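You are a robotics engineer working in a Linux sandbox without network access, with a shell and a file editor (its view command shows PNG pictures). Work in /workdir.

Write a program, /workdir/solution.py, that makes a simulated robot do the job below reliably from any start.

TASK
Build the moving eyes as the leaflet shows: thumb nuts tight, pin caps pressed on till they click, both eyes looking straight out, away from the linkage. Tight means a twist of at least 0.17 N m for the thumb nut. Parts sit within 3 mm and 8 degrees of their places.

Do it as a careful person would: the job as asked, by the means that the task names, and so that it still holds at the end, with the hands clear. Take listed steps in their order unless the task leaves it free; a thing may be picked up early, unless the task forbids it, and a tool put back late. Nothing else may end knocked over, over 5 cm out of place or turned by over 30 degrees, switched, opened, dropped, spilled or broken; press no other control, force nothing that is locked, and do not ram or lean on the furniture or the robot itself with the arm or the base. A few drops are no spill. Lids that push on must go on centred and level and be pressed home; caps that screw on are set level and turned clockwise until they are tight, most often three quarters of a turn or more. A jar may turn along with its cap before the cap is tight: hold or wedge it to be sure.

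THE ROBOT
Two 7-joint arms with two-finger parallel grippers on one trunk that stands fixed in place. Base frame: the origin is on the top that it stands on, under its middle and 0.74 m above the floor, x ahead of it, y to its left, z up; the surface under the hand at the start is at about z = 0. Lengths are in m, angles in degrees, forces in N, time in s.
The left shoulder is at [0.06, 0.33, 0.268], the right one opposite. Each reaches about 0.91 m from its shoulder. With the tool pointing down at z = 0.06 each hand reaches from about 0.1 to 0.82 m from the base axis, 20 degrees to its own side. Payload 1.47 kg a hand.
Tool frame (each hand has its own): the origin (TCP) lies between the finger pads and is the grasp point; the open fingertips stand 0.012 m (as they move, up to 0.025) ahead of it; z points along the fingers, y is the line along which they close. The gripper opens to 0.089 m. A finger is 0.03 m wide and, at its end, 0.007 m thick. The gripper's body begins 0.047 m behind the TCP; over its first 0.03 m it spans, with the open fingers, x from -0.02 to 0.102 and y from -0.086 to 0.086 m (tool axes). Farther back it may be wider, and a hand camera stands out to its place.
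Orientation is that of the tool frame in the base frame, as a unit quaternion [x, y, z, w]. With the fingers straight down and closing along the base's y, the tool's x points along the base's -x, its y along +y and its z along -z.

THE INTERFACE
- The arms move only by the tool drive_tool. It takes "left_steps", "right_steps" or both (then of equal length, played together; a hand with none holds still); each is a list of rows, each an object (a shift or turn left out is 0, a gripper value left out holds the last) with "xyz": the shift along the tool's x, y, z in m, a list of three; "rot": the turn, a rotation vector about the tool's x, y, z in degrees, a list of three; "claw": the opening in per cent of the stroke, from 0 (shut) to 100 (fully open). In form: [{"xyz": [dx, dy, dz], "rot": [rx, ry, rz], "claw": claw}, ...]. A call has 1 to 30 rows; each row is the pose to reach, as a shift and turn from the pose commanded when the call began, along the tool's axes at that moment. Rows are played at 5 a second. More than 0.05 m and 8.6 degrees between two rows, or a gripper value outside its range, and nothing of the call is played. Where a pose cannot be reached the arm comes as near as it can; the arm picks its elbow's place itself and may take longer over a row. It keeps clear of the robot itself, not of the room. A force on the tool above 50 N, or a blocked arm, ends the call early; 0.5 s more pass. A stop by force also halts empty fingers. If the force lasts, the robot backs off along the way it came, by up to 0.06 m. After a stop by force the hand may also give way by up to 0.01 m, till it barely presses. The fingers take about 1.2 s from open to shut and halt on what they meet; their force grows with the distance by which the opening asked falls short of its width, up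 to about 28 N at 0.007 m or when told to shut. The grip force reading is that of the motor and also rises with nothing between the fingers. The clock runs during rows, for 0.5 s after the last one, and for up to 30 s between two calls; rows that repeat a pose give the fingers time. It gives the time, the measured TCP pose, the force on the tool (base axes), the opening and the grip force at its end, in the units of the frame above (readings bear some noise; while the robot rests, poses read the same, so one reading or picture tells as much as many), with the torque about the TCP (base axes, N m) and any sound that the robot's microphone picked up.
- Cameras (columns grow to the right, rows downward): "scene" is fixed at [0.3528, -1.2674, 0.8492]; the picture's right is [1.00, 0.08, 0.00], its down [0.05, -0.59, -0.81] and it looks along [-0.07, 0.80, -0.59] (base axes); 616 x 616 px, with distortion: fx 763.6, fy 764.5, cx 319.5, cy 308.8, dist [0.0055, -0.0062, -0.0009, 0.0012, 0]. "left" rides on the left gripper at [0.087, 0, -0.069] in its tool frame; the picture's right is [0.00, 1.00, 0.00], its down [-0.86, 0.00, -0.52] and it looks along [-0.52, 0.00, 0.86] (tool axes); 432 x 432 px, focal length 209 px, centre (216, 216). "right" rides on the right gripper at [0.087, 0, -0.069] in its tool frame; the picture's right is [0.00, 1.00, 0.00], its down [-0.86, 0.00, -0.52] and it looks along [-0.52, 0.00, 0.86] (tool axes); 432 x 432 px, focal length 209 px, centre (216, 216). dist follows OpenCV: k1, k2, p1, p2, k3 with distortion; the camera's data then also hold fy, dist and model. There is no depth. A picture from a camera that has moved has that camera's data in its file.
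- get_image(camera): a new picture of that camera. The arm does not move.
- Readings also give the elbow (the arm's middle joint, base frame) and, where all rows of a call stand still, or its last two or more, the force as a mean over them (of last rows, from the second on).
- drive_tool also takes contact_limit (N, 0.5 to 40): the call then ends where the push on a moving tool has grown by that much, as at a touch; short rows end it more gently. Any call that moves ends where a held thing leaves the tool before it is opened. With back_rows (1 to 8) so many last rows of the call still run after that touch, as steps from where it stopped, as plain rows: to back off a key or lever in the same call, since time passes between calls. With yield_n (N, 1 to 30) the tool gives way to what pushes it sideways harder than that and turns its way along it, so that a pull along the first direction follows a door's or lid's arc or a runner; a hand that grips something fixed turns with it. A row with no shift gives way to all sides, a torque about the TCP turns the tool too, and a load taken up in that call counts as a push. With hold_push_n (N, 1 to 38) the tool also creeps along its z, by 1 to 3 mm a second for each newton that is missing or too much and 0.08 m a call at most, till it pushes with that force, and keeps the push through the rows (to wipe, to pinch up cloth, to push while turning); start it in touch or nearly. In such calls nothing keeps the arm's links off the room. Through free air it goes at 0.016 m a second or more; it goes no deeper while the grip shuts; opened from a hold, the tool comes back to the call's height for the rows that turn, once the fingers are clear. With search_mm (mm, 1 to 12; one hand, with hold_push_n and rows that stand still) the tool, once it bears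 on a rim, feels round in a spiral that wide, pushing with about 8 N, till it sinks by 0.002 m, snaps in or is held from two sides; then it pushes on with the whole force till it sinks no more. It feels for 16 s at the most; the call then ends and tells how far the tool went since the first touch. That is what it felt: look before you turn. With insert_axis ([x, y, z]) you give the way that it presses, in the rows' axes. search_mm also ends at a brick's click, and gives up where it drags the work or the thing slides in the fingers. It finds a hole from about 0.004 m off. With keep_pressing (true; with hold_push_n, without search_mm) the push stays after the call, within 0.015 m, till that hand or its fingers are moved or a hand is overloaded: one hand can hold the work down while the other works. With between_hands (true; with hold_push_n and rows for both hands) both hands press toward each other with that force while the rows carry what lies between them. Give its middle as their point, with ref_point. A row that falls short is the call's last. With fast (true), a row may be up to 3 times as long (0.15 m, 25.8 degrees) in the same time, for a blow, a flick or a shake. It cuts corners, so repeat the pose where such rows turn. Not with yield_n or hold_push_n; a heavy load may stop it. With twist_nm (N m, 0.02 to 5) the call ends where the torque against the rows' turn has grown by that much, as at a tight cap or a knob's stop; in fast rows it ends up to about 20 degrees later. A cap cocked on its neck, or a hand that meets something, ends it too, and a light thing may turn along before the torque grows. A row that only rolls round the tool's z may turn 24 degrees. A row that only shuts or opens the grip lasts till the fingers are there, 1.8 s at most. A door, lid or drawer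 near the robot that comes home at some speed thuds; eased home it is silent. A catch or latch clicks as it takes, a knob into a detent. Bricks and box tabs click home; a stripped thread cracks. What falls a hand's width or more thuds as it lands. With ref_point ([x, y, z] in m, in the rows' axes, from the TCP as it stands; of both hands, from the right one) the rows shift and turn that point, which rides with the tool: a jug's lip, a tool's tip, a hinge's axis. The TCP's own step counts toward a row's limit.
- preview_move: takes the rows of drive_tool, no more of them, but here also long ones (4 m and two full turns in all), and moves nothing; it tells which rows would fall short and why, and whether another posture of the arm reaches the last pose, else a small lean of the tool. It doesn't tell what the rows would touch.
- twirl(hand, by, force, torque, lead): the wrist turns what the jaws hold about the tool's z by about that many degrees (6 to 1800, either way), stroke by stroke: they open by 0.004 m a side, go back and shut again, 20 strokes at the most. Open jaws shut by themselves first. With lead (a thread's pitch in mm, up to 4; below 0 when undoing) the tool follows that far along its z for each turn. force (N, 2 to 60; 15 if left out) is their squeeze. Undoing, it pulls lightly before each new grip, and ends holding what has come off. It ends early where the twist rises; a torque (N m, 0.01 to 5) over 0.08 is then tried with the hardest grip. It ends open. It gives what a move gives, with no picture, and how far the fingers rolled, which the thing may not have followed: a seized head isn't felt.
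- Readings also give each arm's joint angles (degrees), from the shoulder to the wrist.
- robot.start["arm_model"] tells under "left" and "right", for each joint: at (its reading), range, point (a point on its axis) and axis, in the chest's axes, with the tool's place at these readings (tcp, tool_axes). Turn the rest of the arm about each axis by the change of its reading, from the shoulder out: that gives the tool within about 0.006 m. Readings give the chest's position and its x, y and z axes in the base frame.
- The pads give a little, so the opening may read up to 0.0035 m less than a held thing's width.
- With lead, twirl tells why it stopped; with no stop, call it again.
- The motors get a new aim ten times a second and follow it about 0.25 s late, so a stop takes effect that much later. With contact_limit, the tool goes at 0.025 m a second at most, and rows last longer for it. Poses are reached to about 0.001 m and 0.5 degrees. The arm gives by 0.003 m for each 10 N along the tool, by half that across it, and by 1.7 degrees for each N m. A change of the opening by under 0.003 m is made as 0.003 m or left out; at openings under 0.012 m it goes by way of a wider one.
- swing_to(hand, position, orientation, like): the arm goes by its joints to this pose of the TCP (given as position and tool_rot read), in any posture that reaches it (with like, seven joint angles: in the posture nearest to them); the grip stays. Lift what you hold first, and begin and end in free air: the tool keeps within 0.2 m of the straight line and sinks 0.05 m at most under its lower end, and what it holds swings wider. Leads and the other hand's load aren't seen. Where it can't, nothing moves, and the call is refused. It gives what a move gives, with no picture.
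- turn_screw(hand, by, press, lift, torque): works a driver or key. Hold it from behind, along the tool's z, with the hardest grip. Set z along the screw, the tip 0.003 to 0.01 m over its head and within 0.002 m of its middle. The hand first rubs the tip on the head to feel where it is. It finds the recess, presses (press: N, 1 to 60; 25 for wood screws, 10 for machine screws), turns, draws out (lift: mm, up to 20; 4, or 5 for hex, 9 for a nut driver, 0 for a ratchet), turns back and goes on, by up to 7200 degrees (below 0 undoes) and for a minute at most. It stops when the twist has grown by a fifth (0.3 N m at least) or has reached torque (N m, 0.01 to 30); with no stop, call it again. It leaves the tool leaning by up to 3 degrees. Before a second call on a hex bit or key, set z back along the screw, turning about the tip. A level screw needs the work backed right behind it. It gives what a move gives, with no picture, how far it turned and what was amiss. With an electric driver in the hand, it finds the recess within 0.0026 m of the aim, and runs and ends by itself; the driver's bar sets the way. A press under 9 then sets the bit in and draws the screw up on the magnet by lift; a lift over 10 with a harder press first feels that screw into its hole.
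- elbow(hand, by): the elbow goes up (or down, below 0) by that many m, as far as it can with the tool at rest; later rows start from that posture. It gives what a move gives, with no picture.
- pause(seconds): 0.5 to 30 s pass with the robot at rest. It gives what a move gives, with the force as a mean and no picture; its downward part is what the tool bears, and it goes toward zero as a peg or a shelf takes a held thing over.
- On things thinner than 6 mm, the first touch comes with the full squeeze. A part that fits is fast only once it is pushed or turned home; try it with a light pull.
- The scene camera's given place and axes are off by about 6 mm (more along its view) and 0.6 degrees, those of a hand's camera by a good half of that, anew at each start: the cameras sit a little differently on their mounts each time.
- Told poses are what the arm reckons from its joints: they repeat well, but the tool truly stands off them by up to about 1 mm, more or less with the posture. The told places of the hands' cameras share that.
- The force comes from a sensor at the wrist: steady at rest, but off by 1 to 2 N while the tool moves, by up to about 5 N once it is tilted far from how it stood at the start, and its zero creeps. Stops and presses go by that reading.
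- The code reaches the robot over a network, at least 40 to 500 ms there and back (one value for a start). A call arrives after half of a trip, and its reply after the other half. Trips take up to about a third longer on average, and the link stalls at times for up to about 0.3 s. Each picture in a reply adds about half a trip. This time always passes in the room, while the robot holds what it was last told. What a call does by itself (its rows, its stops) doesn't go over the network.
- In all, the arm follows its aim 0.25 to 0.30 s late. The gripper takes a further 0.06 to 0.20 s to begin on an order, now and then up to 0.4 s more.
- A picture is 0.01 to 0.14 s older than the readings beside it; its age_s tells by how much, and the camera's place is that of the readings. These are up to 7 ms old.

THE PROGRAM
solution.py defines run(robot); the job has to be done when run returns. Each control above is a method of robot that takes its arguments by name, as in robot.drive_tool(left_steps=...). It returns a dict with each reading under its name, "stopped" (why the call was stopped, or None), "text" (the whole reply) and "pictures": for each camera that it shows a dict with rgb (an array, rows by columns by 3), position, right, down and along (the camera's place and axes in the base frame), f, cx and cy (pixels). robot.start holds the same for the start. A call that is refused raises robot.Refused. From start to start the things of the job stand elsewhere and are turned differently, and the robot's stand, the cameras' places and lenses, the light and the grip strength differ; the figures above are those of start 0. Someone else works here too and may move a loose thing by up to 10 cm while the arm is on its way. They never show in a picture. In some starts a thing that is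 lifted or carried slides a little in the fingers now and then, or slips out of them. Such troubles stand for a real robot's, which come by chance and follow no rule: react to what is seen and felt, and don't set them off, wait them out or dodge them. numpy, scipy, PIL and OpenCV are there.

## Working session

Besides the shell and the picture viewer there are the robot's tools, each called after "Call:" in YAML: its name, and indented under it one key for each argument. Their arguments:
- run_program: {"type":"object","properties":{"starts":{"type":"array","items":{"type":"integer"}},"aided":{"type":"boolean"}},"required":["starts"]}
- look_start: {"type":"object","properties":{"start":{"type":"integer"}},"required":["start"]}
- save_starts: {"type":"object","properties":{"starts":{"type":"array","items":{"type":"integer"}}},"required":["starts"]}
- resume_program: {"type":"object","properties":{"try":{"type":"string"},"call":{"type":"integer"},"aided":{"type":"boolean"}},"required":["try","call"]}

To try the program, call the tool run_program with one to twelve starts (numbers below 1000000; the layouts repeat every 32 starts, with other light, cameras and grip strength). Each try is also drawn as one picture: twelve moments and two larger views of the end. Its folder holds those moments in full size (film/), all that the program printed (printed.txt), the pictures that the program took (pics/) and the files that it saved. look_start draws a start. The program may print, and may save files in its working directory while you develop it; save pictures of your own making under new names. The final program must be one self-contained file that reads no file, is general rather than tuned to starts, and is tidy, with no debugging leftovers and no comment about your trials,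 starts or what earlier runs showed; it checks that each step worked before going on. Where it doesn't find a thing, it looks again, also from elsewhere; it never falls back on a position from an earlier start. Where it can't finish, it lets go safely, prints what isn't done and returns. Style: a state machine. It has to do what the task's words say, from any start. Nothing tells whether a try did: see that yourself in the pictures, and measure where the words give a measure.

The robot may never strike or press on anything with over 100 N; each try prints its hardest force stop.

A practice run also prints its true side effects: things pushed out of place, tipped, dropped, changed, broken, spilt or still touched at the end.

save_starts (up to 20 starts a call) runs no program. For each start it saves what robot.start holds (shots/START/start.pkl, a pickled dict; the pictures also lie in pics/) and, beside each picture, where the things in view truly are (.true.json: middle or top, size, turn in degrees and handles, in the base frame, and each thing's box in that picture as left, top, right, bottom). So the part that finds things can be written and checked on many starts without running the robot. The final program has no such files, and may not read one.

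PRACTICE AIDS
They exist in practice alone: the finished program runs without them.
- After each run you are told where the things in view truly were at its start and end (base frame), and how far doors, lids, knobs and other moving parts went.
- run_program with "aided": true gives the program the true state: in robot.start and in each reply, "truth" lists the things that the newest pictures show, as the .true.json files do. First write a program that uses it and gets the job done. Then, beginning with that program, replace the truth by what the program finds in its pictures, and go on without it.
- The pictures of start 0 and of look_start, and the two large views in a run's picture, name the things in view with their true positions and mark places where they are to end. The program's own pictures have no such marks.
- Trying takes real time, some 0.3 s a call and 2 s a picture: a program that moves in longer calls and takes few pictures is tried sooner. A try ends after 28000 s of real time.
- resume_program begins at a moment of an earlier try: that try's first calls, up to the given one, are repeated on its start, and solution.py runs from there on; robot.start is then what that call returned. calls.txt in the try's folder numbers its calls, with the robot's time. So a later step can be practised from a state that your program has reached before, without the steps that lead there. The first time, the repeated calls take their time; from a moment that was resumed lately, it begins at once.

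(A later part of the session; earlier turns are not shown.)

```bash
cd /workdir; cat src/d_models.py src/f_room.py src/g_rig.py
```

```text
# ---------------------------------------------------------------- the hand and the foot of the camera pole

POLE_FOOT = (Shape([cylinder(0, 0, 47, 0, 42), box(-40, 42, -30, 30, 42, 88), box(-110, 72, -26, 26, 88, 108)]), np.eye(4))


def finger_reach(width):
    """How far the fingertips stand ahead of the TCP at an opening."""
    return float(np.interp(width, np.array([0, 15, 28, 40, 60, 75, 89]) * MM,
                           np.array([24.4, 25.2, 25.0, 24.1, 21.2, 17.5, 12.3]) * MM))


def slab(half, outline):
    """The hull of an outline in the tool's y and z, so thick to each side."""
    return Hull([(x, y, z) for x in (-half, half) for y, z in outline])


@functools.lru_cache(maxsize=None)
def finger_shape(width):
    """The fingers and their links in the tool's frame, at an opening in mm."""
    tip, inner, knee = finger_reach(width * MM) / MM, width / 2, (52 + 0.42 * width, -35 - 0.33 * width)
    parts = ((16, rectangle(inner - 0.3, inner + 7.3, tip - 41, tip + 0.5)),
             (9, rectangle(inner, inner + 14, tip - 42, tip - 10)),
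             (14.5, [(inner, tip - 39), (inner + 16, tip - 39), (inner + 16, tip - 50), (30, -52), (8, -52)]),
             (10, [(inner + 15, tip - 41), (inner + 28, tip - 54), (inner + 15, tip - 62)]),
             (8, [(inner + 28, tip - 54), knee, (52, -52 - 0.4 * width), (inner + 15, tip - 62)]))
    return Shape([slab(half, np.array(outline) * (side, 1)) for half, outline in parts for side in (1, -1)])


@functools.lru_cache(maxsize=None)
def hand_points(width):
    """Points all over the edges of the gripper, its camera and the wrist, in the tool's frame."""
    solids = [Prism(rectangle(-24, 24, -51, 51, 9), -75, -46), Prism(rectangle(-29, 29, -52, 52, 10), -90, -75),
              Prism(rectangle(-37, 37, -52, 52, 16), -160, -90), Prism(circle(0, 0, 47, 12), -295, -160),
              box(72, 115, -18, 18, -105, -60), box(30, 90, -7, 7, -135, -90), box(-58, -28, -20, 20, -125, -78)]
    return np.vstack([solid.wire(10 * MM) for solid in solids] + [solid.wire(6 * MM) for solid in finger_shape(width).solids])


# ---------------------------------------------------------------- the kit (sizes in mm)

PLATE_TOP = 9
PIVOTS = ((-72.5, -56.5), (7.5, -56.5))
STUDS = ((85.5, 8.5), (85.5, 68.5))
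CRADLE = (61.5, 38.5)
SHAFT_X, CRANK_THROW, LEVER_HALF = -24, 13, 22.5


def plate_shape():
    top, walls = PLATE_TOP, ((20, 23, 21, 56), (20, 43, 21, 24), (20, 43, 53, 56),
                             (100, 103, 21, 56), (76.5, 103, 21, 24), (76.5, 103, 53, 56))
    return Shape([box(-112.5, 112.5, -86.5, 86.5, 4, top, side=0.3, foot=0.2), box(-95.3, 30.4, -18.45, -6.6, top, 27),
                  box(-104.6, -32.9, 43.8, 79.4, top, 27, top=0.5, side=0.3, foot=0.3),
                  *(box(*wall, top, 16.3, top=0.6, side=0.3, foot=0.3) for wall in walls),
                  *(cylinder(*pivot, 3, top, 43.5, top=0.5, foot=0.3) for pivot in PIVOTS),
                  *(cylinder(*stud, 3, top, 46.5, top=0.5, foot=0.3) for stud in STUDS)])


def pin(x, z0, z1):
    return cylinder(x, 0, 2.45, z0, z1 - 0.7, foot=0.4)


def hole(x, radius, z):
    """The rim of a hole, in a top face or, at z = 0, in the foot."""
    return mark(level(circle(x, 0, radius, 16), z), UP if z else -UP)


def bar(spacing, width, radius, *extras):
    """A flat bar with a hole at each end."""
    half = (spacing + width) / 2
    return Shape([box(-half, half, -width / 2, width / 2, 0, 8, corner=2), *extras],
                 [hole(side * spacing / 2, radius, z) for side in (1, -1) for z in (0, 8)])


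def eye_rim(radius, centre):
    """The edge between the ball and its flat foot."""
    ring = level(circle(0, 0, radius), 0)
    return np.vstack([edge(a, b, -UP, unit((a + b) / 2 - UP * centre * MM)) for a, b in zip(ring, np.roll(ring, -1, 0))])


def eye_ring(x, radius):
    return mark(np.insert(circle(0, 14.3, radius), 0, x, axis=1) * MM, np.array([1.0, 0, 0]), 1.5)


@dataclasses.dataclass(eq=False)
class Kind:
    """A kind of part, upright in a frame at the middle of its foot."""
    name: str
    count: int
    shape: Shape
    paint: tuple            # its two tints, and its least and most lightness, against the table's
    width: float            # between the fingers
    tips: float             # height of the fingertips over its foot
    entry: float            # how far it goes down over its pins or into its seat
    like: tuple = (0,)      # turns after which it is the same
    round: bool = False     # it can be gripped from any side
    holds: tuple = (0,)     # where along x it can be gripped
    proud: float = 0.0      # how far over its place it stops until it is screwed or pressed home

    @property
    def height(self):
        return self.shape.corners[:, 2].max()

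    def middle(self):
        """About where its weight lies."""
        hulls = [ConvexHull(solid.corners) for solid in self.shape.solids]
        return np.average([(hull.min_bound + hull.max_bound) / 2 for hull in hulls], 0, [hull.volume for hull in hulls])

    def outline(self):
        """Points all over its edges."""
        return np.vstack([solid.wire(8 * MM) for solid in self.shape.solids])

    def upended(self, T):
        """The pose of a part that stands on its head where it would stand upright at pose T."""
        return T @ flat(z=self.height) @ turned(x=180)

    def askew(self, T, wanted):
        """By how many degrees a part at pose T is turned from a wanted pose, in so far as that shows."""
        return 0.0 if self.like is ANY_TURN else wrap(yaw_of(T) - yaw_of(wanted), 360 / len(self.like))

    @property
    def radius(self):
        return np.linalg.norm(self.shape.corners[:, :2], axis=1).max()


ANY_TURN = tuple(range(0, 360, 15))
PLATE = plate_shape()
MOTOR = Kind("gear motor", 1, Shape([
    RoundedBox((-38, -14, 0), (8, 14, 22.2), 2.5), RoundedBox((8, -13.9, 0), (37.9, 13.9, 22), 2.6),
    cylinder(SHAFT_X, 0, 9, 21, 24.2, top=0.5, side=0, foot=0),
    box(SHAFT_X - 4, SHAFT_X + 4, -2.6, 2.6, 24.2, 32.5, top=2, side=1.5, foot=1)]), (0.07, 0.26, -0.5, 0.8), 28, 9.5, 7.5, holds=(-4,))
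STRAP = Kind("motor strap", 1, bar(60, 18, 3.7), (0, -0.01, -0.3, 1.5), 18, 1.8, 16, like=(0, 180))
NUT = Kind("thumb nut", 2, Shape([cylinder(0, 0, 12.45, 4.8, 13.2), cylinder(0, 0, 6, 0, 4.8, top=0, side=0.3, foot=0.3)],
                                 [hole(0, 3, 13.2), hole(0, 3, 0)]), (0.11, 0.4, -0.9, 1.2), 24.8, 4.5, 8, like=ANY_TURN, round=True, proud=5.8)
SPACER = Kind("spacer", 2, Shape([cylinder(0, 0, 9, 0, 18)], [hole(0, 3.9, 18), hole(0, 3.9, 0)]), (0.01, 0.04, -0.1, 0.9), 18, 5, 35, like=ANY_TURN, round=True)
LEVER = Kind("eye lever", 2, Shape([box(-31.5, 31.5, -9, 9, 0, 10, corner=2.5), box(-29.5, -15.5, -7, 7, 10, 19),
                                    pin(LEVER_HALF, 10, 26)]), (-0.14, -0.28, -0.6, 0.4), 18, 1.8, 17, holds=(-8,))
CRANK = Kind("crank wheel", 1, Shape([cylinder(0, 0, 19, 0, 11.8), pin(CRANK_THROW, 11.8, 28)], [hole(0, 3.5, 0)]), (0.32, 0.4, -0.5, 0.5), 38, 1.8, 9, round=True)
TIE = Kind("tie bar", 1, bar(80, 16, 3.2, pin(0, 8, 24)), (0.38, 0.24, -0.6, 0.4), 16, 1.8, 16, like=(0, 180))
LINK = Kind("link", 1, bar(79.2, 14, 3.1), (-0.27, 0.08, -0.5, 0.4), 14, 1.8, 16, like=(0, 180), holds=(20, -20))
CAP = Kind("pin cap", 4, Shape([cylinder(0, 0, 6.95, 0, 11, top=0.5), cylinder(0, 0, 5.1, 11, 13, side=0, foot=0)], [hole(0, 2.5, 0)]),
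           (0, 0, -1.5, -0.15), 14, 6, 8, like=ANY_TURN, round=True, proud=1.8)
EYE = Kind("eyeball", 2, Shape([Ball(14.3, 20)], [eye_ring(17.1, 10.9), eye_ring(19.8, 4.65), eye_rim(14, 14.3), mark(level(rectangle(-7.3, 7.3, -7.3, 7.3), 0), -UP, 1.5)]), (0.01, 0.05, 0.05, 0.9), 40, 6, 9, round=True)
BARE_BALL = Shape(EYE.shape.solids)
KINDS = (MOTOR, STRAP, NUT, SPACER, LEVER, CRANK, TIE, LINK, CAP, EYE)


@dataclasses.dataclass(eq=False)
class Step:
    """A part's place: on one point, or across two, each given as (what bears it, x, y) in that thing's frame."""
    name: str
    kind: Kind
    z: float
    points: list
    turn: float = 0.0       # against what bears it


STEPS = (
    Step("motor", MOTOR, 9, [("plate", *CRADLE)]),
    Step("strap", STRAP, 31, [("plate", *stud) for stud in STUDS]),
    Step("first nut", NUT, 39, [("plate", *STUDS[0])]),
    Step("second nut", NUT, 39, [("plate", *STUDS[1])]),
    Step("first spacer", SPACER, 9, [("plate", *PIVOTS[0])]),
    Step("second spacer", SPACER, 9, [("plate", *PIVOTS[1])]),
    Step("first lever", LEVER, 27, [("plate", PIVOTS[0][0], PIVOTS[0][1] + LEVER_HALF)], 90),
    Step("second lever", LEVER, 27, [("plate", PIVOTS[1][0], PIVOTS[1][1] + LEVER_HALF)], 90),
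    Step("crank", CRANK, 33, [("motor", SHAFT_X, 0)], -90),
    Step("tie bar", TIE, 37, [("first lever", LEVER_HALF, 0), ("second lever", LEVER_HALF, 0)]),
    Step("link", LINK, 45, [("tie bar", 0, 0), ("crank", CRANK_THROW, 0)]),
    Step("first lever's cap", CAP, 45.3, [("first lever", LEVER_HALF, 0)]),
    Step("second lever's cap", CAP, 45.3, [("second lever", LEVER_HALF, 0)]),
    Step("tie bar's cap", CAP, 53.3, [("tie bar", 0, 0)]),
    Step("crank's cap", CAP, 53.3, [("crank", CRANK_THROW, 0)]),
    Step("first eye", EYE, 37, [("first lever", -LEVER_HALF, 0)], 180),
    Step("second eye", EYE, 37, [("second lever", -LEVER_HALF, 0)], 180),
)
STEP_NAMED = {step.name: step for step in STEPS}


# ---------------------------------------------------------------- the room

BOARD_SLOPE = math.tan(math.radians(61))
BOARD_TOP = 267         # mm
WALL_BEHIND = 185       # mm


def corner_points(views):
    """Points in space at the corners of the first view's picture, by matching in the others."""
    first = views[0]
    grey = first.colour[..., 0]
    rows, columns = np.mgrid[:grey.shape[0], :grey.shape[1]]
    far = first.eye + 0.4 * first.rays(np.dstack([columns, rows])[::4, ::4].reshape(-1, 2))
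    free = first.unhidden(far).reshape(grey[::4, ::4].shape).astype(np.uint8)
    free = cv2.erode(cv2.resize(free, grey.shape[::-1], interpolation=cv2.INTER_NEAREST), np.ones((13, 13), np.uint8))
    corners = cv2.goodFeaturesToTrack(grey, 500, 0.003, 5, mask=free, blockSize=5)
    if corners is None:
        return np.zeros((0, 3))
    corners = corners[:, 0]
    patches = corners[:, None] + np.mgrid[-4:5, -4:5].reshape(2, -1).T

    def normalised(values):
        values = values - values.mean(-1, keepdims=True)
        return values / np.sqrt((values ** 2).sum(-1, keepdims=True) + 0.01)

    wanted, rays = normalised(first.sample(grey, patches)), first.rays(patches)
    depths = 1 / np.linspace(1 / 0.75, 1 / 0.11, 200)
    likeness = np.array([np.min([(wanted * normalised(view.sample(view.colour[..., 0].copy(),
                                                                   view.project(first.eye + depth * rays)))).sum(1)
                                 for view in views[1:]], axis=0) for depth in depths])
    best = likeness.argmax(0)
    rival = np.where(np.abs(np.arange(len(depths))[:, None] - best) > 12, likeness, -1).max(0)
    good = (likeness.max(0) > 0.85) & (likeness.max(0) > rival + 0.1)
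    points = first.eye + depths[best, None] * first.rays(corners)
    return points[good & (points[:, 2] > 0.025) & (points[:, 2] < 0.27)]


def leaning_plane(points, yaws, tolerance):
    """The floor frame of the plane that the leaflets lean in (y points behind them), and how many points lie in it."""
    best = None, 0
    for yaw in yaws if len(points) else ():
        behind = carry(flat(yaw=yaw), (0, 1, 0))
        feet = np.sort(points @ behind - points[:, 2] / BOARD_SLOPE)
        counts = np.searchsorted(feet, feet + 2 * tolerance) - np.arange(len(feet))
        first, count = counts.argmax(), counts.max()
        if count > best[1]:
            best = flat(*(behind * feet[first:first + count].mean()), yaw=yaw), count
    return best


def board_shape(start, end):
    """A leaflet from start to end (mm) along its foot, with its stand, in the floor frame."""
    run, rise = BOARD_TOP / BOARD_SLOPE, BOARD_TOP
    return Shape([Hull([(x, y, z) for x in (start, end) for y, z in ((-2, 0), (run, rise + 2), (run + 3, rise), (run + 3, 0))])])


def wall_shape():
    return Shape([Hull(list(itertools.product((-2000, 2000), (WALL_BEHIND, 1000), (0, 2000))))])


# ---------------------------------------------------------------- the robot

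STROKE = 0.089
NOMINAL_MOUNT = pose((0.0867, 0, -0.0694), np.array([[0, 1, 0], unit([-0.856, 0, -0.517]), unit([-0.517, 0, 0.856])]).T)


class Trouble(Exception):
    """A step did not go as planned; the job takes stock and tries again."""


class Refusal(Trouble):
    """The robot has turned a call down."""


class NoWay(Trouble):
    """A hand cannot be brought to a pose."""

    def __init__(self, hand, goal):
        super().__init__(f"the {hand} hand has no way to {np.round(goal[:3, 3], 3)}")
        self.hand, self.goal = hand, goal


def other(hand):
    return HANDS[1 - HANDS.index(hand)]


def between(A, B, step=0.04, turn=8.0):
    """Evenly spaced poses from after A to B."""
    shift, vector = difference(A, B)
    count = max(1, math.ceil(np.linalg.norm(shift) / step), math.ceil(np.linalg.norm(vector) / turn))
    return [A @ nudge(np.r_[shift, np.radians(vector)] * k / count) for k in range(1, count + 1)]


class Rig:
    """The robot's controls, in terms of poses in the base frame."""

    def __init__(self, robot):
        self.robot, self.state = robot, robot.start
        chest = pose(robot.start["chest position"], np.array(robot.start["chest axes"]).T)
        self.arms = {hand: Kinematics(robot.start["arm_model"][hand], chest) for hand in HANDS}
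        self.mounts = {hand: NOMINAL_MOUNT for hand in HANDS}
        self.clicks = 0

    def tool(self, hand):
        return pose(self.state[hand + "_position"], Rotation.from_quat(self.state[hand + "_tool_rot"]).as_matrix())

    def joints(self, hand):
        return np.array(self.state[hand + "_joint angles"], float)

    def width(self, hand):
        return self.state[hand + "_grip_width"]

    def force(self, hand):
        return np.array(self.state[hand + "_ft_force"], float)

    def call(self, control, **arguments):
        try:
            self.state = getattr(self.robot, control)(**arguments)
        except self.robot.Refused as refusal:
            raise Refusal(f"{control} was refused: {refusal}") from refusal
        self.clicks += "snap" in str(self.state.get("heard"))
        return self.state

    def rows(self, hand, poses):
        """Rows for drive_tool, with turns that run on evenly past half a round."""
        tool, rows, last = self.tool(hand), [], np.zeros(3)
        for T in poses:
            shift, turn = difference(tool, T)
            last = min(turn, turn - 360 * unit(turn), key=lambda vector: np.linalg.norm(vector - last))
            rows.append({"xyz": shift.tolist(), "rot": last.tolist()})
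        return rows

    def drive(self, hand, rows, **options):
        return self.call("drive_tool", **{hand + "_steps": rows}, **options)

    def follow(self, hand, poses, rest=2):
        """Moves through free air along closely spaced poses and comes to rest at the last."""
        for first in range(0, len(poses), 19):
            part = poses[first:first + 19]
            path = [self.tool(hand), *between(self.tool(hand), part[0], 0.048, 8.4), *part[1:]]
            rows = self.rows(hand, path[1:] + part[-1:] * (rest if first + 19 >= len(poses) else 0))
            stopped = self.drive(hand, rows[:30])["stopped"] or ""
            distance, angle = apart(self.tool(hand), part[-1])
            if "left the tool" in stopped:
                raise Trouble(f"the part slipped out of the {hand} hand")
            if stopped or distance > 0.012 or angle > 4:
                if stopped:
                    reached = np.argmin([np.dot(apart(self.tool(hand), T), (1, 0.005)) for T in path])
                    self.drive(hand, self.rows(hand, between(self.tool(hand), path[max(reached - 1, 0)], 0.02)))
                raise NoWay(hand, poses[-1])

    def line(self, hand, T, step=0.04, rest=2):
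        self.follow(hand, between(self.tool(hand), T, step), rest)

    def swing(self, hand, joints):
        """Moves by the joints to a posture, in stretches so short that the robot has no cause for a detour or a refusal."""
        arm, start = self.arms[hand], self.joints(hand)
        stops = list(np.linspace(start, joints, max(1, math.ceil(abs(joints - start)[:6].max() / 50)) + 1))
        while len(stops) > 1:
            like, T = stops[1], arm.chain(stops[1])[0]
            try:
                stopped = self.call("swing_to", hand=hand, position=T[:3, 3].tolist(), like=like.tolist(),
                                    orientation=Rotation.from_matrix(T[:3, :3]).as_quat().tolist())["stopped"] or ""
            except Refusal:
                if abs(like - stops[0]).max() > 10:
                    stops.insert(1, (stops[0] + like) / 2)
                    continue
                stopped = ""
                self.line(hand, T, rest=0)
            if "left the tool" in stopped:
                raise Trouble(f"the part slipped out of the {hand} hand")
            if stopped or np.linalg.norm(links(self.spheres(hand) - arm.spheres(like), first=3), axis=1).max() > 0.09:
                raise NoWay(hand, T)
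            del stops[0]

    def in_reach(self, hand, poses):
        """Asks the robot whether it could move along these poses from where it stands."""
        keep = np.unique(np.linspace(0, len(poses) - 1, 30).round().astype(int))
        try:
            reply = self.robot.preview_move(**{hand + "_steps": self.rows(hand, [poses[k] for k in keep])})
        except self.robot.Refused:
            return False
        return "fall short" not in reply["text"]

    def grip(self, hand, width):
        return self.drive(hand, [{"claw": float(np.clip(100 * width / STROKE, 0, 100))}])

    def view_of(self, hand, picture):
        axes = Rotation.from_matrix(np.array([picture[name] for name in ("right", "down", "along")]).T).as_matrix()
        tool = pose(self.tool(hand)[:3, 3], axes @ NOMINAL_MOUNT[:3, :3].T)
        robot = np.vstack([POLE, self.spheres(other(hand)), links(self.spheres(hand), last=4)])
        return View(picture, hand, tool, self.mounts[hand], self.width(hand), robot)

    def look(self, hand):
        return self.view_of(hand, self.robot.get_image(camera=hand)["pictures"][hand])

    def spheres(self, hand):
        return self.arms[hand].spheres(self.joints(hand))
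```

```bash
cd /workdir; cat src/e_vision.py src/i_find.py
```

```text
# ---------------------------------------------------------------- pictures and edge fitting

GRIPPER_ROW = 352
EDGE_CONTRAST = 0.035


def grown(mask, pixels):
    disc = cv2.getStructuringElement(cv2.MORPH_ELLIPSE, (2 * pixels + 1,) * 2)
    return cv2.dilate(mask.astype(np.uint8), disc) > 0


class View:
    """A picture from a hand camera, with the camera's pose and what the fingers hide."""

    def __init__(self, picture, hand, tool, mount, width, robot):
        self.rgb = picture["rgb"]
        self.f, self.centre = picture["f"], np.array([picture["cx"], picture["cy"]]) - 0.5
        self.hand, self.tool, self.mount, self.width, self.robot = hand, tool, mount, width, robot
        red, green, blue = np.log(self.rgb.astype(np.float32) + 20).transpose(2, 0, 1)
        light = cv2.GaussianBlur((red + green + blue) / 3, (0, 0), 0.6)
        tints = cv2.GaussianBlur(np.dstack([0.6 * (red - green), 0.6 * ((red + green) / 2 - blue)]), (0, 0), 0.8)
        self.colour = np.dstack([light, tints])

    @property
    def camera(self):
        return self.tool @ self.mount

    @property
    def eye(self):
        return self.camera[:3, 3]

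    def pixels(self, local):
        """Pixels of points in the camera's frame."""
        return self.centre + self.f * local[..., :2] / np.maximum(local[..., 2:], 1e-3)

    def project(self, points):
        return self.pixels(carry(inverse(self.camera), points))

    def rays(self, pixels):
        xy = (np.asarray(pixels, float) - self.centre) / self.f
        return np.concatenate([xy, np.ones_like(xy[..., :1])], -1) @ self.camera[:3, :3].T

    def on_level(self, pixels, z):
        rays = self.rays(pixels)
        return self.eye + rays * ((z - self.eye[2]) / np.minimum(rays[..., 2:], -1e-3))

    def inside(self, pixels, border=3):
        u, v = pixels[..., 0], pixels[..., 1]
        return (u > border) & (v > border) & (u < self.rgb.shape[1] - 1 - border) & (v < GRIPPER_ROW)

    def sample(self, image, pixels):
        pixels = np.asarray(pixels, np.float32)
        rows = pixels.reshape(-1, pixels.shape[-2], 2)
        values = cv2.remap(image, rows, None, cv2.INTER_LINEAR, borderMode=cv2.BORDER_REPLICATE)
        return values.reshape(pixels.shape[:-1] + image.shape[2:])

    def slopes(self):
        """Per pixel, the colour gradient's square: along columns less along rows, mixed term, and sum."""
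        dx = cv2.Sobel(self.colour, cv2.CV_32F, 1, 0, scale=1 / 8)
        dy = cv2.Sobel(self.colour, cv2.CV_32F, 0, 1, scale=1 / 8)
        return np.dstack([(dx * dx - dy * dy).sum(2), 2 * (dx * dy).sum(2), (dx * dx + dy * dy).sum(2)])

    def grain(self):
        """Per pixel, the edge's direction as cosine and sine of twice its angle, scaled by its clearness."""
        slopes = cv2.GaussianBlur(self.slopes, (0, 0), 0.8)
        return slopes[..., :2] / (slopes[..., 2:] + EDGE_CONTRAST ** 2)

    def cover(self, shape, T, grow=0):
        """A mask of the pixels that a shape covers, grown by so many pixels."""
        mask = np.zeros(self.rgb.shape[:2], np.uint8)
        for solid in shape.solids:
            local = carry(inverse(self.camera) @ T, solid.corners)
            if local[:, 2].min() < 0.01:
                front, back = local[local[:, 2] > 0.01], local[local[:, 2] <= 0.01]
                cuts = [a + (b - a) * (a[2] - 0.01) / (a[2] - b[2]) for a in front for b in back]
                local = np.vstack([front, *cuts])
            if len(local):
                cv2.fillConvexPoly(mask, cv2.convexHull(np.round(self.pixels(local) * 4).astype(np.int32)), 1, shift=2)
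        return grown(mask, grow)

    def blocked(self):
        """A mask of the pixels that the robot itself may cover."""
        rows, columns = np.mgrid[:self.rgb.shape[0]:2, :self.rgb.shape[1]:2]
        rays = self.rays(np.dstack([columns, rows]))
        rays /= np.linalg.norm(rays, axis=2, keepdims=True)
        offsets = self.robot[:, :3] - self.eye
        along = rays @ offsets.T
        hit = ((along > 0) & ((offsets ** 2).sum(1) - along ** 2 < (self.robot[:, 3] + 4 * MM) ** 2)).any(2)
        mask = cv2.resize((hit | (rows >= GRIPPER_ROW)).astype(np.uint8), self.rgb.shape[1::-1], interpolation=cv2.INTER_NEAREST)
        return (mask > 0) | self.cover(finger_shape(round(self.width / MM)), self.tool, 3) | self.cover(*POLE_FOOT, 2)

    def unhidden(self, points, others=()):
        """Which points are in the picture and not behind the fingers or the other (shape, pose)s."""
        seen = self.inside(self.project(points))
        for shape, T in [(finger_shape(round(self.width / MM)), self.tool), *others]:
            back = inverse(T)
            if seen.any():
                seen[seen] = ~shape.hides(carry(back, self.eye), carry(back, points[seen]), 0.3 * MM)
        return seen


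def visible_edges(view, shape, T, others=()):
    """The edge samples of a shape at pose T that show in a view."""
    eye = carry(inverse(T), view.eye)
    samples = shape.samples(eye)
    samples = samples[shape.facing(samples, eye)]
    samples = samples[view.unhidden(carry(T, samples[:, :3]), others)]
    return samples[~shape.hides(eye, samples[:, :3], -0.12 * MM)]


def edge_geometry(view, samples, T):
    """Camera-frame points, pixels, unit normals in the picture and weights of edge samples."""
    to_camera = inverse(view.camera) @ T
    local = carry(to_camera, samples[:, :3])
    pixels = view.pixels(local)
    along = view.pixels(local + samples[:, 3:6] @ to_camera[:3, :3].T) - pixels
    length = np.linalg.norm(along, axis=1) + 1e-9
    normals = np.c_[-along[:, 1], along[:, 0]] / length[:, None]
    return local, pixels, normals, samples[:, 12] * np.minimum(length / 3, 1.0)


def edge_profiles(view, samples, T, reach):
    """Looks across each edge, so many pixels far, for the picture's edges.

    Returns per sample a row of offsets in pixels, how clearly an edge shows at each (0 to 1),
    the offset's rates by a step of the shape and by a step of the camera, and a weight.
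    """
    local, pixels, normals, weights = edge_geometry(view, samples, T)
    offsets = np.arange(-reach - 1.0, reach + 1.01, 0.5)
    across = pixels[:, None] + offsets[:, None] * normals[:, None]
    aside = np.c_[normals[:, 1], -normals[:, 0]][:, None]
    profile = sum(view.sample(view.colour, across + k * aside) for k in (-1, 0, 1)) / 3
    slope = np.linalg.norm(profile[:, 2:] - profile[:, :-2], axis=2)
    before, here, after = slope[:, :-2], slope[:, 1:-1], slope[:, 2:]
    clear = here ** 2 / (here ** 2 + EDGE_CONTRAST ** 2) * ((here >= before) & (here > after))
    found = offsets[2:-2] + np.clip(0.25 * (before - after) / np.minimum(before - 2 * here + after, -1e-9), -0.25, 0.25)
    rate = np.c_[normals, -(normals * local[:, :2]).sum(1) / local[:, 2]] * (view.f / local[:, 2:])
    own = rate @ (inverse(view.camera) @ T)[:3, :3]
    return found, clear, np.c_[own, np.cross(samples[:, :3], own)], -np.c_[rate, np.cross(local, rate)], weights


def match_edges(view, samples, T, reach):
    """As edge_profiles, with only the likeliest edge for each sample."""
    found, clear, *rest = edge_profiles(view, samples, T, reach)
    pick = np.arange(len(found)), (clear * np.exp(-(found / (reach + 0.5)) ** 2)).argmax(1)
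    return found[pick], clear[pick], *rest


def agreement(views, shape, T, things, reach):
    """The length of a shape's edges that the views show within so many pixels, less half of the rest."""
    total = 0.0
    for view in views:
        samples = visible_edges(view, shape, T, things)
        if len(samples):
            offsets, clear, _, _, weights = match_edges(view, samples, T, reach)
            total += weights @ (1.5 * clear * np.exp(-(offsets / (0.8 * reach)) ** 2) - 0.5)
    return total


def robust(offsets, reach):
    return 1 / (1 + (offsets / max(0.45, 0.3 * reach)) ** 2) ** 2


def spread(x, y, z, roll, pitch, yaw):
    """Standard deviations of a pose, from mm and degrees."""
    return np.r_[np.array([x, y, z]) * MM, np.radians([roll, pitch, yaw])]


def step_between(A, B):
    shift, turn = difference(A, B)
    return np.r_[shift, np.radians(turn)]


def best_shift(views, samples, T, stiffness, guess):
    """The small level shift at which the most edges coincide with the picture's; it tells close, parallel edges apart."""
    ticks = np.linspace(-2.5, 2.5, 15) * min(np.linalg.norm(view.eye - T[:3, 3]) / view.f for view in views)
    shifts = np.array(list(itertools.product(ticks, ticks)))
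    away = shifts + step_between(guess, T)[:2]
    scores = -0.5 * (away @ stiffness * away).sum(1)
    bins = np.arange(-4, 4.1, 0.25)
    for view, seen in zip(views, samples):
        if len(seen):
            found, clear, J, _, weights = edge_profiles(view, seen[::1 + len(seen) // 500], T, 4)
            table = (clear[..., None] * np.exp(-((found[..., None] - bins) / 0.7) ** 2)).max(1)
            index = np.clip(np.round((shifts @ J[:, :2].T - bins[0]) / 0.25), 0, len(bins) - 1).astype(int)
            scores += table[np.arange(len(table)), index] @ weights
    return flat(*shifts[scores.argmax()])


def fit(views, shape, guess, sigma, others=(), frame=None):
    """Refines a pose by the edges in the views; returns it and the share of edges found.

    The guess may be off by sigma, in its own axes or in those of a frame.
    """
    axes = np.kron(np.eye(2), np.eye(3) if frame is None else guess[:3, :3].T @ frame[:3, :3])
    T, stiffness, support = guess, axes / sigma ** 2 @ axes.T, 0.0
    for count, reach in enumerate((4, 3, 2, 1.5, 1.5, 1.5)):
        if count in (0, 3):
            samples = [visible_edges(view, shape, T, others) for view in views]
        if count == 3:
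            T = T @ best_shift(views, samples, T, stiffness[:2, :2], guess)
        normal = stiffness.copy()
        pull = -normal @ step_between(guess, T)
        found = total = 0.0
        for view, seen in zip(views, samples):
            if len(seen):
                offsets, clear, J, _, weights = match_edges(view, seen, T, reach)
                w = weights * clear * robust(offsets, reach)
                normal += (J.T * w) @ J
                pull += (J.T * w) @ offsets
                found += (weights * clear * np.exp(-(offsets / 1.2) ** 2)).sum()
                total += weights.sum()
        T = T @ nudge(np.linalg.solve(normal, pull))
        support = found / (total + 1.0)
    return T, support


def sweep(views, shape, T, span, step, turns=(0,), others=()):
    """Tries a pose at level shifts within a span and at some turns; returns the best and its score."""
    ticks = np.arange(-round(span / step), round(span / step) + 1) * step
    shifts = np.array([(x, y, 0) for x in ticks for y in ticks])
    best = T, -1.0
    for turn in turns:
        posed = flat(*T[:3, 3], turn) @ pose(axes=T[:3, :3])
        scores, total = np.zeros(len(shifts)), 3.0
        for view in views:
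            samples = visible_edges(view, shape, posed, others)
            samples = samples[::1 + len(samples) // 400]
            if len(samples):
                local, _, (nx, ny), weights = (part.T if k == 2 else part for k, part in enumerate(edge_geometry(view, samples, posed)))
                grain = view.sample(view.grain, view.pixels(local + (shifts @ view.camera[:3, :3])[:, None]))
                scores += grain[..., 0] @ (weights * (nx * nx - ny * ny)) + grain[..., 1] @ (weights * 2 * nx * ny)
                total += weights.sum()
        if scores.max() / total > best[1]:
            best = pose(shifts[scores.argmax()]) @ posed, scores.max() / total
    return best


# ---------------------------------------------------------------- finding the plate

def table_grid(step, x0=-0.1, x1=0.9, y0=-0.7, y1=0.7, z=0.0):
    """Points over the table as an array of rows (y), columns (x) and coordinates."""
    x, y = np.meshgrid(np.arange(x0, x1, step), np.arange(y0, y1, step))
    return np.dstack([x, y, np.full_like(x, z)])


def visible_share(view, T, room=()):
    """How much of the plate at pose T lies in a view's open part."""
    points = carry(T, table_grid(0.02, -0.11, 0.115, -0.08, 0.085, PLATE_TOP * MM).reshape(-1, 3))
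    seen = view.unhidden(points, room) & (view.sample(view.blocked.astype(np.uint8), view.project(points)) == 0)
    return seen.mean()


def plate_guesses(view, room):
    """The poses at which the outline of the plate's top best matches a view."""
    step = 4 * MM
    grid = table_grid(step, z=PLATE_TOP * MM)
    pixels = view.project(grid)
    hidden = np.any([view.blocked] + [view.cover(*thing) for thing in room], axis=0)
    usable = view.inside(pixels) & (view.sample(hidden.astype(np.uint8), pixels) == 0)
    usable &= np.linalg.norm(grid - view.eye, axis=2) < 0.65
    colour = view.sample(cv2.GaussianBlur(view.colour, (0, 0), 0.8), pixels)
    dx, dy = (cv2.Sobel(colour, cv2.CV_32F, k, 1 - k, scale=1 / 8) for k in (1, 0))
    scale = ~grown(~usable, 1) / ((dx * dx + dy * dy).sum(2) + EDGE_CONTRAST ** 2)
    fields = [cv2.GaussianBlur((part.sum(2) * scale).astype(np.float32), (0, 0), 0.8) for part in (dx * dx - dy * dy, 2 * dx * dy)]
    outline = mark(level(rectangle(-112.5, 112.5, -86.5, 86.5), 0))
    guesses = []
    for yaw in range(0, 180, 3):
        cells = np.round(carry(flat(yaw=yaw), outline[:, :3]) / step).astype(int) + 37
        angles = 2 * (np.arctan2(outline[:, 4], outline[:, 3]) + math.radians(yaw + 90))
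        scores = 0
        for field, values in zip(fields, (np.cos(angles), np.sin(angles))):
            kernel = np.zeros((75, 75), np.float32)
            np.add.at(kernel, (cells[:, 1], cells[:, 0]), values)
            scores = scores + cv2.filter2D(field, -1, kernel, borderType=cv2.BORDER_CONSTANT)
        peak = np.unravel_index(scores.argmax(), scores.shape)
        guesses.append((scores[peak], flat(*grid[peak][:2], 0, yaw)))
    chosen = []
    for _, T in sorted(guesses, key=lambda guess: -guess[0]):
        if len(chosen) < 3 and all(apart(T, U)[0] > 0.02 or apart(T, U)[1] > 12 for U in chosen):
            chosen.append(T)
    return chosen


def find_plate(view, room, fitted=()):
    """The plate's pose from one view, or None; the fitted parts are given in its frame."""
    best, score = None, 0.55
    for guess, turn in itertools.product(plate_guesses(view, room), (0, 180)):
        if visible_share(view, guess, room) > 0.55:
            T = guess @ turned(z=turn)
            others = [*room, *((part.kind.shape, T @ part.pose) for part in fitted)]
            T, _ = sweep([view], PLATE, T, 6 * MM, 2 * MM, (-2, 0, 2), others)
            T, support = fit([view], PLATE, T, spread(4, 4, 3, 0.3, 0.3, 3), others)
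            if support > score:
                best, score = flat(*T[:2, 3], 0, yaw_of(T)), support
    return best


def plate_in(view, plate, room):
    """The plate's pose as one view has it, whose camera may sit a centimetre off its told place."""
    back = unit(view.eye - plate[:3, 3])
    guesses = [sweep([view], PLATE, pose(depth * MM * back) @ plate, 12 * MM, 1.5 * MM, (-1, 1), room) for depth in range(-15, 16, 5)]
    return fit([view], PLATE, max(guesses, key=lambda guess: guess[1])[0], spread(5, 5, 5, 0.5, 0.5, 3), room)[0]


def calibrate(views, plate, room):
    """The camera's mount and the plate's pose that fit views from several sides; with the least support."""
    sigma = np.r_[spread(20, 20, 0.01, 0.01, 0.01, 5), spread(4, 4, 7, 0.3, 0.3, 0.25)]
    seen, step = [plate_in(view, plate, room) for view in views], np.zeros(12)

    def misfit(step):
        moved = [view.tool @ NOMINAL_MOUNT @ nudge(step[6:]) @ inverse(view.camera) @ T for view, T in zip(views, seen)]
        errors = [step_between(plate @ nudge(step[:6]), T) / spread(0.4, 0.4, 0.4, 0.15, 0.15, 0.15) for T in moved]
        return np.concatenate(errors + [step / sigma])

    for _ in range(3):
        step = least_squares(misfit, step, x_scale=sigma, loss="soft_l1", f_scale=2).x
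        for view in views:
            view.mount = NOMINAL_MOUNT @ nudge(step[6:])
        seen, supports = zip(*(fit([view], PLATE, plate @ nudge(step[:6]), spread(3, 3, 3, 0.5, 0.5, 1), room) for view in views))
    plate = plate @ nudge(step[:6])
    return views[0].mount, flat(*plate[:2, 3], 0, yaw_of(plate)), min(supports)
```

```bash
cd /workdir; cat src/j_table.py src/k_bench.py
```

```text
# ---------------------------------------------------------------- the bare table and what stands on it

def pixel_grid(view):
    rows, columns = np.mgrid[:view.rgb.shape[0], :view.rgb.shape[1]]
    return np.dstack([columns, rows])


def in_front(view, floor):
    """A mask of the pixels that show the table's level, before the leaflets and not far off."""
    ground = view.on_level(pixel_grid(view), 0.0)
    behind = carry(inverse(floor), ground)[..., 1]
    return (behind < -0.02) & (behind > -0.5) & (np.linalg.norm(ground - view.eye, axis=2) < 0.7) & ~view.blocked


def table_tint(views, floor):
    """The commonest tint before the leaflets, as a camera renders it."""
    tints = np.vstack([cv2.GaussianBlur(view.colour, (0, 0), 2)[in_front(view, floor)][:, 1:] for view in views])
    counts, *ticks = np.histogram2d(*tints.T, bins=100, range=[(-0.25, 0.25)] * 2)
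    peak = np.unravel_index(ndimage.gaussian_filter(counts, 1).argmax(), counts.shape)
    return np.median(tints[np.linalg.norm(tints - [ticks[0][peak[0]], ticks[1][peak[1]]], axis=1) < 0.015], axis=0)


def smooth_table(view, tint, floor, hidden):
    """A mask of the wide, smooth stretches that have the table's tint."""
    slope = np.sqrt(cv2.GaussianBlur(view.slopes[..., 2], (0, 0), 0.7))
    likely = (np.linalg.norm(cv2.GaussianBlur(view.colour, (0, 0), 1.2)[..., 1:] - tint, axis=2) < 0.04) & ~hidden
    front = in_front(view, floor) & likely
    if not front.any():
        return front
    smooth = likely & (slope < 0.012 + 1.6 * np.median(slope[front]))
    labels, count = ndimage.label(grown(~grown(~smooth, 1), 1))
    areas = np.bincount(labels[front], minlength=count + 1) * (view.eye[2] / view.f) ** 2
    areas[0] = 0
    return (areas > 0.003)[labels]


class Scene:
    """A view split into the bare table and the patches that stand out from it."""

    def __init__(self, view, tint, floor, hidden):
        self.view, self.hidden = view, hidden
        smooth = smooth_table(view, tint, floor, hidden)
        weighted = np.dstack([view.colour, np.ones(smooth.shape)]).astype(np.float32) * smooth[..., None]
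        spread_out = sum(weight * cv2.GaussianBlur(weighted, (0, 0), size) for size, weight in ((4, 1), (20, 0.01)))
        self.contrast = view.colour - spread_out[..., :3] / np.maximum(spread_out[..., 3:], 1e-9)
        alike = np.linalg.norm(self.contrast * [1, 1.6, 1.6], axis=2) < 0.13
        self.table = ndimage.binary_propagation(smooth, mask=smooth | (alike & grown(smooth, 5) & ~hidden))

    def patches(self):
        """Yields a mask for each patch of a part's size that lies mostly amid the table."""
        rest = ndimage.binary_fill_holes(~self.table & ~self.hidden)
        labels, _ = ndimage.label(grown(~grown(~rest, 1), 1))
        for label, window in enumerate(ndimage.find_objects(labels), 1):
            rows, columns = np.nonzero(labels[window] == label)
            points = self.view.on_level(np.c_[columns + window[1].start, rows + window[0].start], 0.008)
            if len(points) > 20 and 0.009 < np.ptp(points, axis=0).max() < 0.135:
                mask = labels == label
                if self.table[grown(mask, 4) & ~grown(mask, 2)].mean() > 0.45:
                    yield mask, points


def foot_line(views, tints, floor):
    """The floor frame, refined by where the bare table ends at the leaflets."""
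    rims = []
    for view in views:
        scene = Scene(view, tints[view.hand], floor, view.blocked)
        points = view.on_level(pixel_grid(view)[grown(scene.table, 1) & ~scene.table & ~view.blocked], 0.0)
        rims.append(points[(abs(carry(inverse(floor), points)[:, 1]) < 0.03) & (np.linalg.norm(points - view.eye, axis=1) < 0.6)])
    refined, count = leaning_plane(np.vstack(rims), yaw_of(floor) + np.arange(-4, 4.1, 0.2), 1.5 * MM)
    return refined if count > 150 else floor


# ---------------------------------------------------------------- telling the parts

@dataclasses.dataclass(eq=False)
class Part:
    """A part as it was seen."""
    kind: Kind
    pose: np.ndarray
    merit: float = 1.0      # how well its model matched, from 0 to 1
    range: float = 0.0      # how far it was from the camera

    @property
    def trust(self):
        return self.merit - 0.6 * self.range


def paint_misfit(kind, contrast):
    """How far colours, given against the table's, lie from a kind's paint; a glint bleaches metal."""
    paint, (darkest, lightest), light = np.array(kind.paint[:2]), kind.paint[2:], contrast[..., 0]
    glint = (light > 0.3) & (kind in (NUT, STRAP))
    share = np.clip(contrast[..., 1:] @ paint / (paint @ paint + 1e-9), np.where(glint, 0.0, 0.4), 1.5)
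    return np.maximum(np.linalg.norm(contrast[..., 1:] - share[..., None] * paint, axis=-1),
                      0.5 * np.maximum(darkest - light, light - lightest))


def toward_iris(view, T, others=()):
    """An eyeball's pose, turned about its own axis to where the picture shows the green iris."""
    ball = EYE.shape.solids[0]
    around, up = np.meshgrid(np.radians(np.arange(0, 360, 3)), np.radians(np.arange(-30, 80, 3)))
    normals = np.dstack([np.cos(up) * np.cos(around), np.cos(up) * np.sin(around), np.sin(up)]).reshape(-1, 3)
    points = carry(T, ball.centre + ball.radius * normals)
    sight = view.eye - points
    facing = (normals @ T[:3, :3].T * sight).sum(1) / np.linalg.norm(sight, axis=1)
    weights = np.cos(up).ravel() * facing * (facing > 0.2) * view.unhidden(points, others)
    if not weights.any():
        return T
    colour = view.sample(view.colour, view.project(points))
    colour = colour - np.median(colour[weights > 0], axis=0)
    iris = np.clip(np.maximum(-colour[:, 1] / 0.08, -colour[:, 0] - 0.3), 0, 1) - 0.4
    turns = np.arange(0, 360, 2)
    gazes = np.c_[np.cos(np.radians(turns)), np.sin(np.radians(turns)), np.zeros(len(turns))]
    scores = (gazes @ normals.T > 0.85) @ (weights * iris) - 0.01 * gazes @ unit(carry(inverse(T), view.eye))
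    return T @ turned(z=turns[scores.argmax()])


def seek(view, kind, guess, others=(), turns=(-4, -2, 0, 2, 4)):
    """Finds an upright part within some millimetres of a guess; returns its pose and the share of its edges found."""
    sigma = spread(2, 2, 0.01, 0.01, 0.01, 0.01 if kind.like is ANY_TURN else 5)
    step = np.clip(np.linalg.norm(view.eye - guess[:3, 3]) / 150, MM, 1.5 * MM)
    T, _ = sweep([view], kind.shape, guess, 7.5 * MM, step, (0,) if kind.round else turns, others)
    T, support = fit([view], kind.shape, T, sigma, others)
    if kind is CRANK:
        T, support = fit([view], kind.shape, sweep([view], kind.shape, T, MM, 0.5 * MM, range(0, 360, 8), others)[0], sigma, others)
    elif kind is EYE:
        T, support = fit([view], kind.shape, toward_iris(view, T, others), sigma, others)
    return flat(*T[:2, 3], guess[2, 3], yaw_of(T)), support


def on_its_head(view, kind, T, others):
    """Whether a round part shows better upside down than upright at pose T. Any tilt lifts an eyeball off its flat."""
    shape, sigma = BARE_BALL if kind is EYE else kind.shape, spread(2, 2, 0.01, 0.01, 0.01, 0.01)
    upended, _ = sweep([view], shape, kind.upended(T), 6 * MM, MM)
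    return fit([view], shape, upended, sigma, others)[1] > fit([view], shape, T, sigma, others)[1] + 0.03


def recognise(scene, mask, points):
    """The part that best explains a patch, or None. A patch that is cut by the picture's border counts less."""
    view, best = scene.view, None
    whole = 1.0 if mask[2:-2, 2:-2].sum() == len(rows) else 0.72
    _, sides, heading = cv2.minAreaRect((points[:, :2] / MM).astype(np.float32))
    heading += 90 * (sides[1] > sides[0])
    for kind in KINDS:
        length = np.ptp(kind.shape.corners[:, 0]) / MM
        if paint_misfit(kind, scene.contrast[mask].mean(0)) > 0.075 or not 0.6 * length < max(sides) < 1.2 * length + 28:
            continue
        middle = view.on_level([columns.mean(), rows.mean()], 0.4 * kind.height)
        turns = (-9, -4, 0, 4, 9, 171, 176, 180, 184, 189)[:10 // len(kind.like)]
        T, support = seek(view, kind, flat(*middle[:2], 0, heading), turns=turns)
        cover = view.cover(kind.shape, T)
        overlap = (cover & mask).sum() / ((cover & ~scene.hidden) | mask).sum()
        merit = whole * support * overlap * (cover & ~scene.hidden).sum() / max(cover.sum(), 1)
        if best is None or merit > best.merit:
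            best = Part(kind, T, merit, np.linalg.norm(view.eye - T[:3, 3]))
    return best


# ---------------------------------------------------------------- what is known of the bench

class Relief:
    """How high unknown things may stand on the table, carved down by each picture. It serves as a shape."""
    STEP = 0.01

    def __init__(self, floor, feet):
        self.cells = table_grid(self.STEP, -0.2, 0.95, -0.85, 0.85)
        self.levels = np.arange(0, 0.235, self.STEP)
        self.corners = np.array([self.cells[0, 0], self.cells[-1, -1] + UP * self.levels[-1]])
        self.bare = np.zeros(self.cells.shape[:2], bool)
        self.clear = np.zeros((len(self.levels),) + self.bare.shape, bool)
        self.clear[0] = carry(inverse(floor), self.cells)[..., 1] > -0.015
        for foot in feet:
            self.clear[0] |= np.linalg.norm(self.cells[..., :2] - foot[:2], axis=2) < 0.095
        self.field = None

    def carve(self, view, table, known):
        """Clears the space through which the view sees the table or things of known shape."""
        unknown = grown(~grown(table | known, 1), 1)
        passed = grown(~grown(unknown, 6), 6)
        pixels = view.project(self.cells)
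        self.bare |= view.inside(pixels) & (view.sample(table.astype(np.uint8), pixels) > 0)
        for clear, z in zip(self.clear, self.levels):
            pixels = view.project(self.cells + UP * z)
            clear |= view.inside(pixels) & (view.sample(passed.astype(np.uint8), pixels) > 0)
        self.field = None

    def distance(self, points):
        """How far each point lies from anything unknown."""
        if self.field is None:
            free = np.logical_or.accumulate(self.clear, axis=0)
            self.field = (ndimage.distance_transform_edt(np.pad(free, ((0, 6), (0, 0), (0, 0)), constant_values=True)) - 0.7) * self.STEP
        return ndimage.map_coordinates(self.field, ((points - self.cells[0, 0]) / self.STEP).T[::-1], order=1, mode="nearest")


class Bench:
    """The leaflets, the plate, the parts fitted to it and those that lie loose."""

    def __init__(self, floor, tints, feet):
        self.floor, self.tints = floor, tints
        self.relief = Relief(floor, feet)
        self.along = np.arange(-1.5, 1.5, 4 * MM)
        self.gaps = np.zeros((8, len(self.along)), bool)
        self.room = self.fixtures()
        self.plate = None
        self.fitted = {}
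        self.loose = []
        self.sightings = []

    def fixtures(self):
        """The wall, the pole's foot and the leaflets; these stand wherever the table was not seen through their plane."""
        labels, _ = ndimage.label(self.gaps.sum(0) < 2)
        runs = [self.along[window] / MM for window, in ndimage.find_objects(labels)]
        boards = [board_shape(run[0] - 3, run[-1] + 3) for run in runs if run[-1] - run[0] > 100]
        return [(shape, self.floor) for shape in boards + [wall_shape()]] + [POLE_FOOT]

    def assembly(self, but=None):
        """The plate and the fitted parts as (shape, pose)s."""
        if self.plate is None:
            return []
        return [(PLATE, self.plate)] + [(part.kind.shape, self.plate @ part.pose)
                                        for name, part in self.fitted.items() if name != but]

    def top(self):
        """The height of the plate with what is fitted to it."""
        return max(carry(T, shape.corners)[:, 2].max() for shape, T in self.assembly())

    def around(self, but=None):
        """All that stands on the table but the leaflets and the assembly."""
        return [(self.relief, np.eye(4))] + [(part.kind.shape, part.pose) for part in self.loose if part is not but]

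    def clutter(self):
        """All that a hand has to pass over, with a block for the assembly."""
        block = [] if self.plate is None else [(Shape([box(-113, 113, -87, 87, 0, self.top() / MM)]), self.plate)]
        return self.around() + block

    def seat(self, step):
        """A step's place in the plate's frame, as the parts that bear it were last seen."""
        frames = [self.fitted[name].pose if name in self.fitted else np.eye(4) for name, _, _ in step.points]
        points = np.array([carry(T, (x * MM, y * MM, 0))[:2] for T, (_, x, y) in zip(frames, step.points)])
        dx, dy = points[-1] - points[0]
        yaw = math.degrees(math.atan2(dy, dx)) if len(points) > 1 else yaw_of(frames[0])
        return flat(*points.mean(0), step.z * MM, yaw + step.turn)

    def take_in(self, view, held=()):
        """Updates the loose parts, the relief and the leaflets' ends from a view; returns the parts that it shows.

        The leaflets are left out of a view from behind, for their backs look like the table.
        """
        _, y, z = carry(inverse(self.floor), view.eye)
        backs = self.room if y > z / BOARD_SLOPE - 0.03 else []
        known = np.any([np.zeros_like(view.blocked)] + [view.cover(*thing, 4) for thing in self.assembly()], axis=0)
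        blocked = np.any([view.blocked] + [view.cover(*thing, 6) for thing in (*held, *backs)], axis=0)
        scene = Scene(view, self.tints[view.hand], self.floor, known | blocked)
        for part in list(self.loose):
            cover = view.cover(part.kind.shape, part.pose)
            if cover.sum() > 60 and scene.table[cover].mean() > 0.5 and seek(view, part.kind, part.pose)[1] < 0.55:
                self.loose.remove(part)
        shown = [recognise(scene, *patch) for patch in scene.patches()]
        shown = [self.note(part) for part in shown if part and part.merit > 0.36 and part.range < 0.62]
        for part in self.loose:
            known |= view.cover(part.kind.shape, part.pose, 3)
        self.relief.carve(view, scene.table, known & ~blocked)
        heights = np.linspace(0.015, 0.12, len(self.gaps))[:, None]
        plane = np.dstack(np.broadcast_arrays(self.along, heights / BOARD_SLOPE, heights))
        pixels = view.project(carry(self.floor, plane))
        self.gaps |= view.inside(pixels) & (view.sample(scene.table.astype(np.uint8), pixels) > 0)
        self.room = self.fixtures()
        return shown

    def note(self, seen):
        """Enters a sighting, unless a better one of that spot is known; returns the entry that stands."""
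        self.sightings.append(seen)
        rivals = [part for part in self.loose if part.kind.shape.distance(
            carry(inverse(part.pose), [seen.pose[:3, 3] + UP * 4 * MM]))[0] < 0.008 or apart(part.pose, seen.pose)[0] < 0.018]
        best = max(rivals, key=lambda part: part.trust, default=None)
        if best and best.trust > seen.trust and not (seen.merit > 0.5 and seen.range < 0.26):
            return best
        self.loose = [part for part in self.loose if part not in rivals] + [seen]
        return seen

    def clear(self, part):
        """Forgets whatever else was thought to stand where a part has been found."""
        middle = carry(part.pose, part.kind.middle)
        self.loose = [known for known in self.loose if known.kind is not part.kind or np.linalg.norm(known.pose[:3, 3] - middle) > 0.025]
        self.relief.clear[0] |= part.kind.shape.distance(carry(inverse(part.pose), self.relief.cells.reshape(-1, 3) + UP * middle[2])
                                                         ).reshape(self.relief.bare.shape) < 0.015
        self.relief.field = None

    def follow_plate(self, views, held=()):
        """Measures the plate anew, also where it has been moved; tells whether it was seen."""
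        for moved in (False, True):
            guess = find_plate(views[-1], [*self.room, *held], self.fitted.values()) if moved else self.plate
            if guess is None:
                break
            guess = flat(*guess[:2, 3], 0, yaw_of(guess))
            others = [*self.room, *held, *((part.kind.shape, guess @ part.pose) for part in self.fitted.values())]
            T, _ = sweep(views, PLATE, guess, 4 * MM, MM, (-1, 0, 1), others)
            T, support = fit(views, PLATE, T, spread(3, 3, 0.7, 0.15, 0.15, 2), others)
            if support > 0.5:
                self.plate = T
                return True
        return False

    def seen_in_place(self, step, views, least, proud=0.0):
        """The pose of a step's part if the views show such a share of its edges in its place, or up to so many mm over it."""
        kind, seat, others = step.kind, self.plate @ self.seat(step), self.assembly(but=step.name)
        sigma = spread(1.5, 1.5, 0.3 + proud, 0.3, 0.3, 0.01 if kind.like is ANY_TURN else 4)
        fits = [fit(views, kind.shape, raised(seat, height * MM), sigma, others) for height in np.arange(0, proud + 1, 2)]
        T, support = max(fits, key=lambda result: result[1])
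        if kind is EYE:
            view = max(views, key=lambda view: unit(carry(inverse(T), view.eye))[0])
            if abs(kind.askew(toward_iris(view, T, others), seat)) > 45 and unit(carry(inverse(T), view.eye))[0] > 0.2:
                return None
        return T if support > least and apart(T, seat)[0] < (2.8 + proud) * MM and abs(kind.askew(T, seat)) < 7 else None

    def uncovered(self):
        """The steps whose parts are fitted and not held down by another."""
        def covers(over, part):
            edges = carry(inverse(over.pose) @ raised(part.pose, 3 * MM), part.kind.shape.edges[:, :3])
            return over.pose[2, 3] > part.pose[2, 3] and over.kind.shape.distance(edges).min() < 0

        return [step for step in STEPS if step.name in self.fitted
                and not any(covers(over, self.fitted[step.name]) for over in self.fitted.values())]

    def swing(self, angle):
        """Takes the levers to stand at an angle to their places, with all that rides on them."""
        turn = flat(-LEVER_HALF * MM, yaw=angle) @ flat(LEVER_HALF * MM)
        for step in STEPS:
            if step.kind in (LEVER, TIE, LINK, CAP, EYE) and step.name in self.fitted:
                self.fitted[step.name].pose = self.seat(step) @ turn if step.kind is LEVER else self.seat(step)

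    def follow_linkage(self, views):
        """Measures the angle by which the tied levers have swung within their play."""
        def shown(angle):
            self.swing(angle)
            return sum(agreement(views, part.kind.shape, self.plate @ part.pose, self.assembly(but=name), 2)
                       for name, part in self.fitted.items() if part.kind in (LEVER, TIE, CAP))

        angle = max(np.arange(-7, 7.1, 0.7), key=shown)
        self.swing(angle)
        return angle

    def follow_part(self, name, views, held=()):
        """Measures a fitted part anew, within the play that it has; returns the share of its edges found."""
        part = self.fitted[name]
        others = [*self.assembly(but=name), *held]
        sigma = spread(0.8, 0.8, 0.01, 0.01, 0.01, 0.01 if part.kind.like is ANY_TURN else 3)
        T, support = fit(views, part.kind.shape, self.plate @ part.pose, sigma, others)
        if support > 0.4:
            part.pose = inverse(self.plate) @ T
        return support
```

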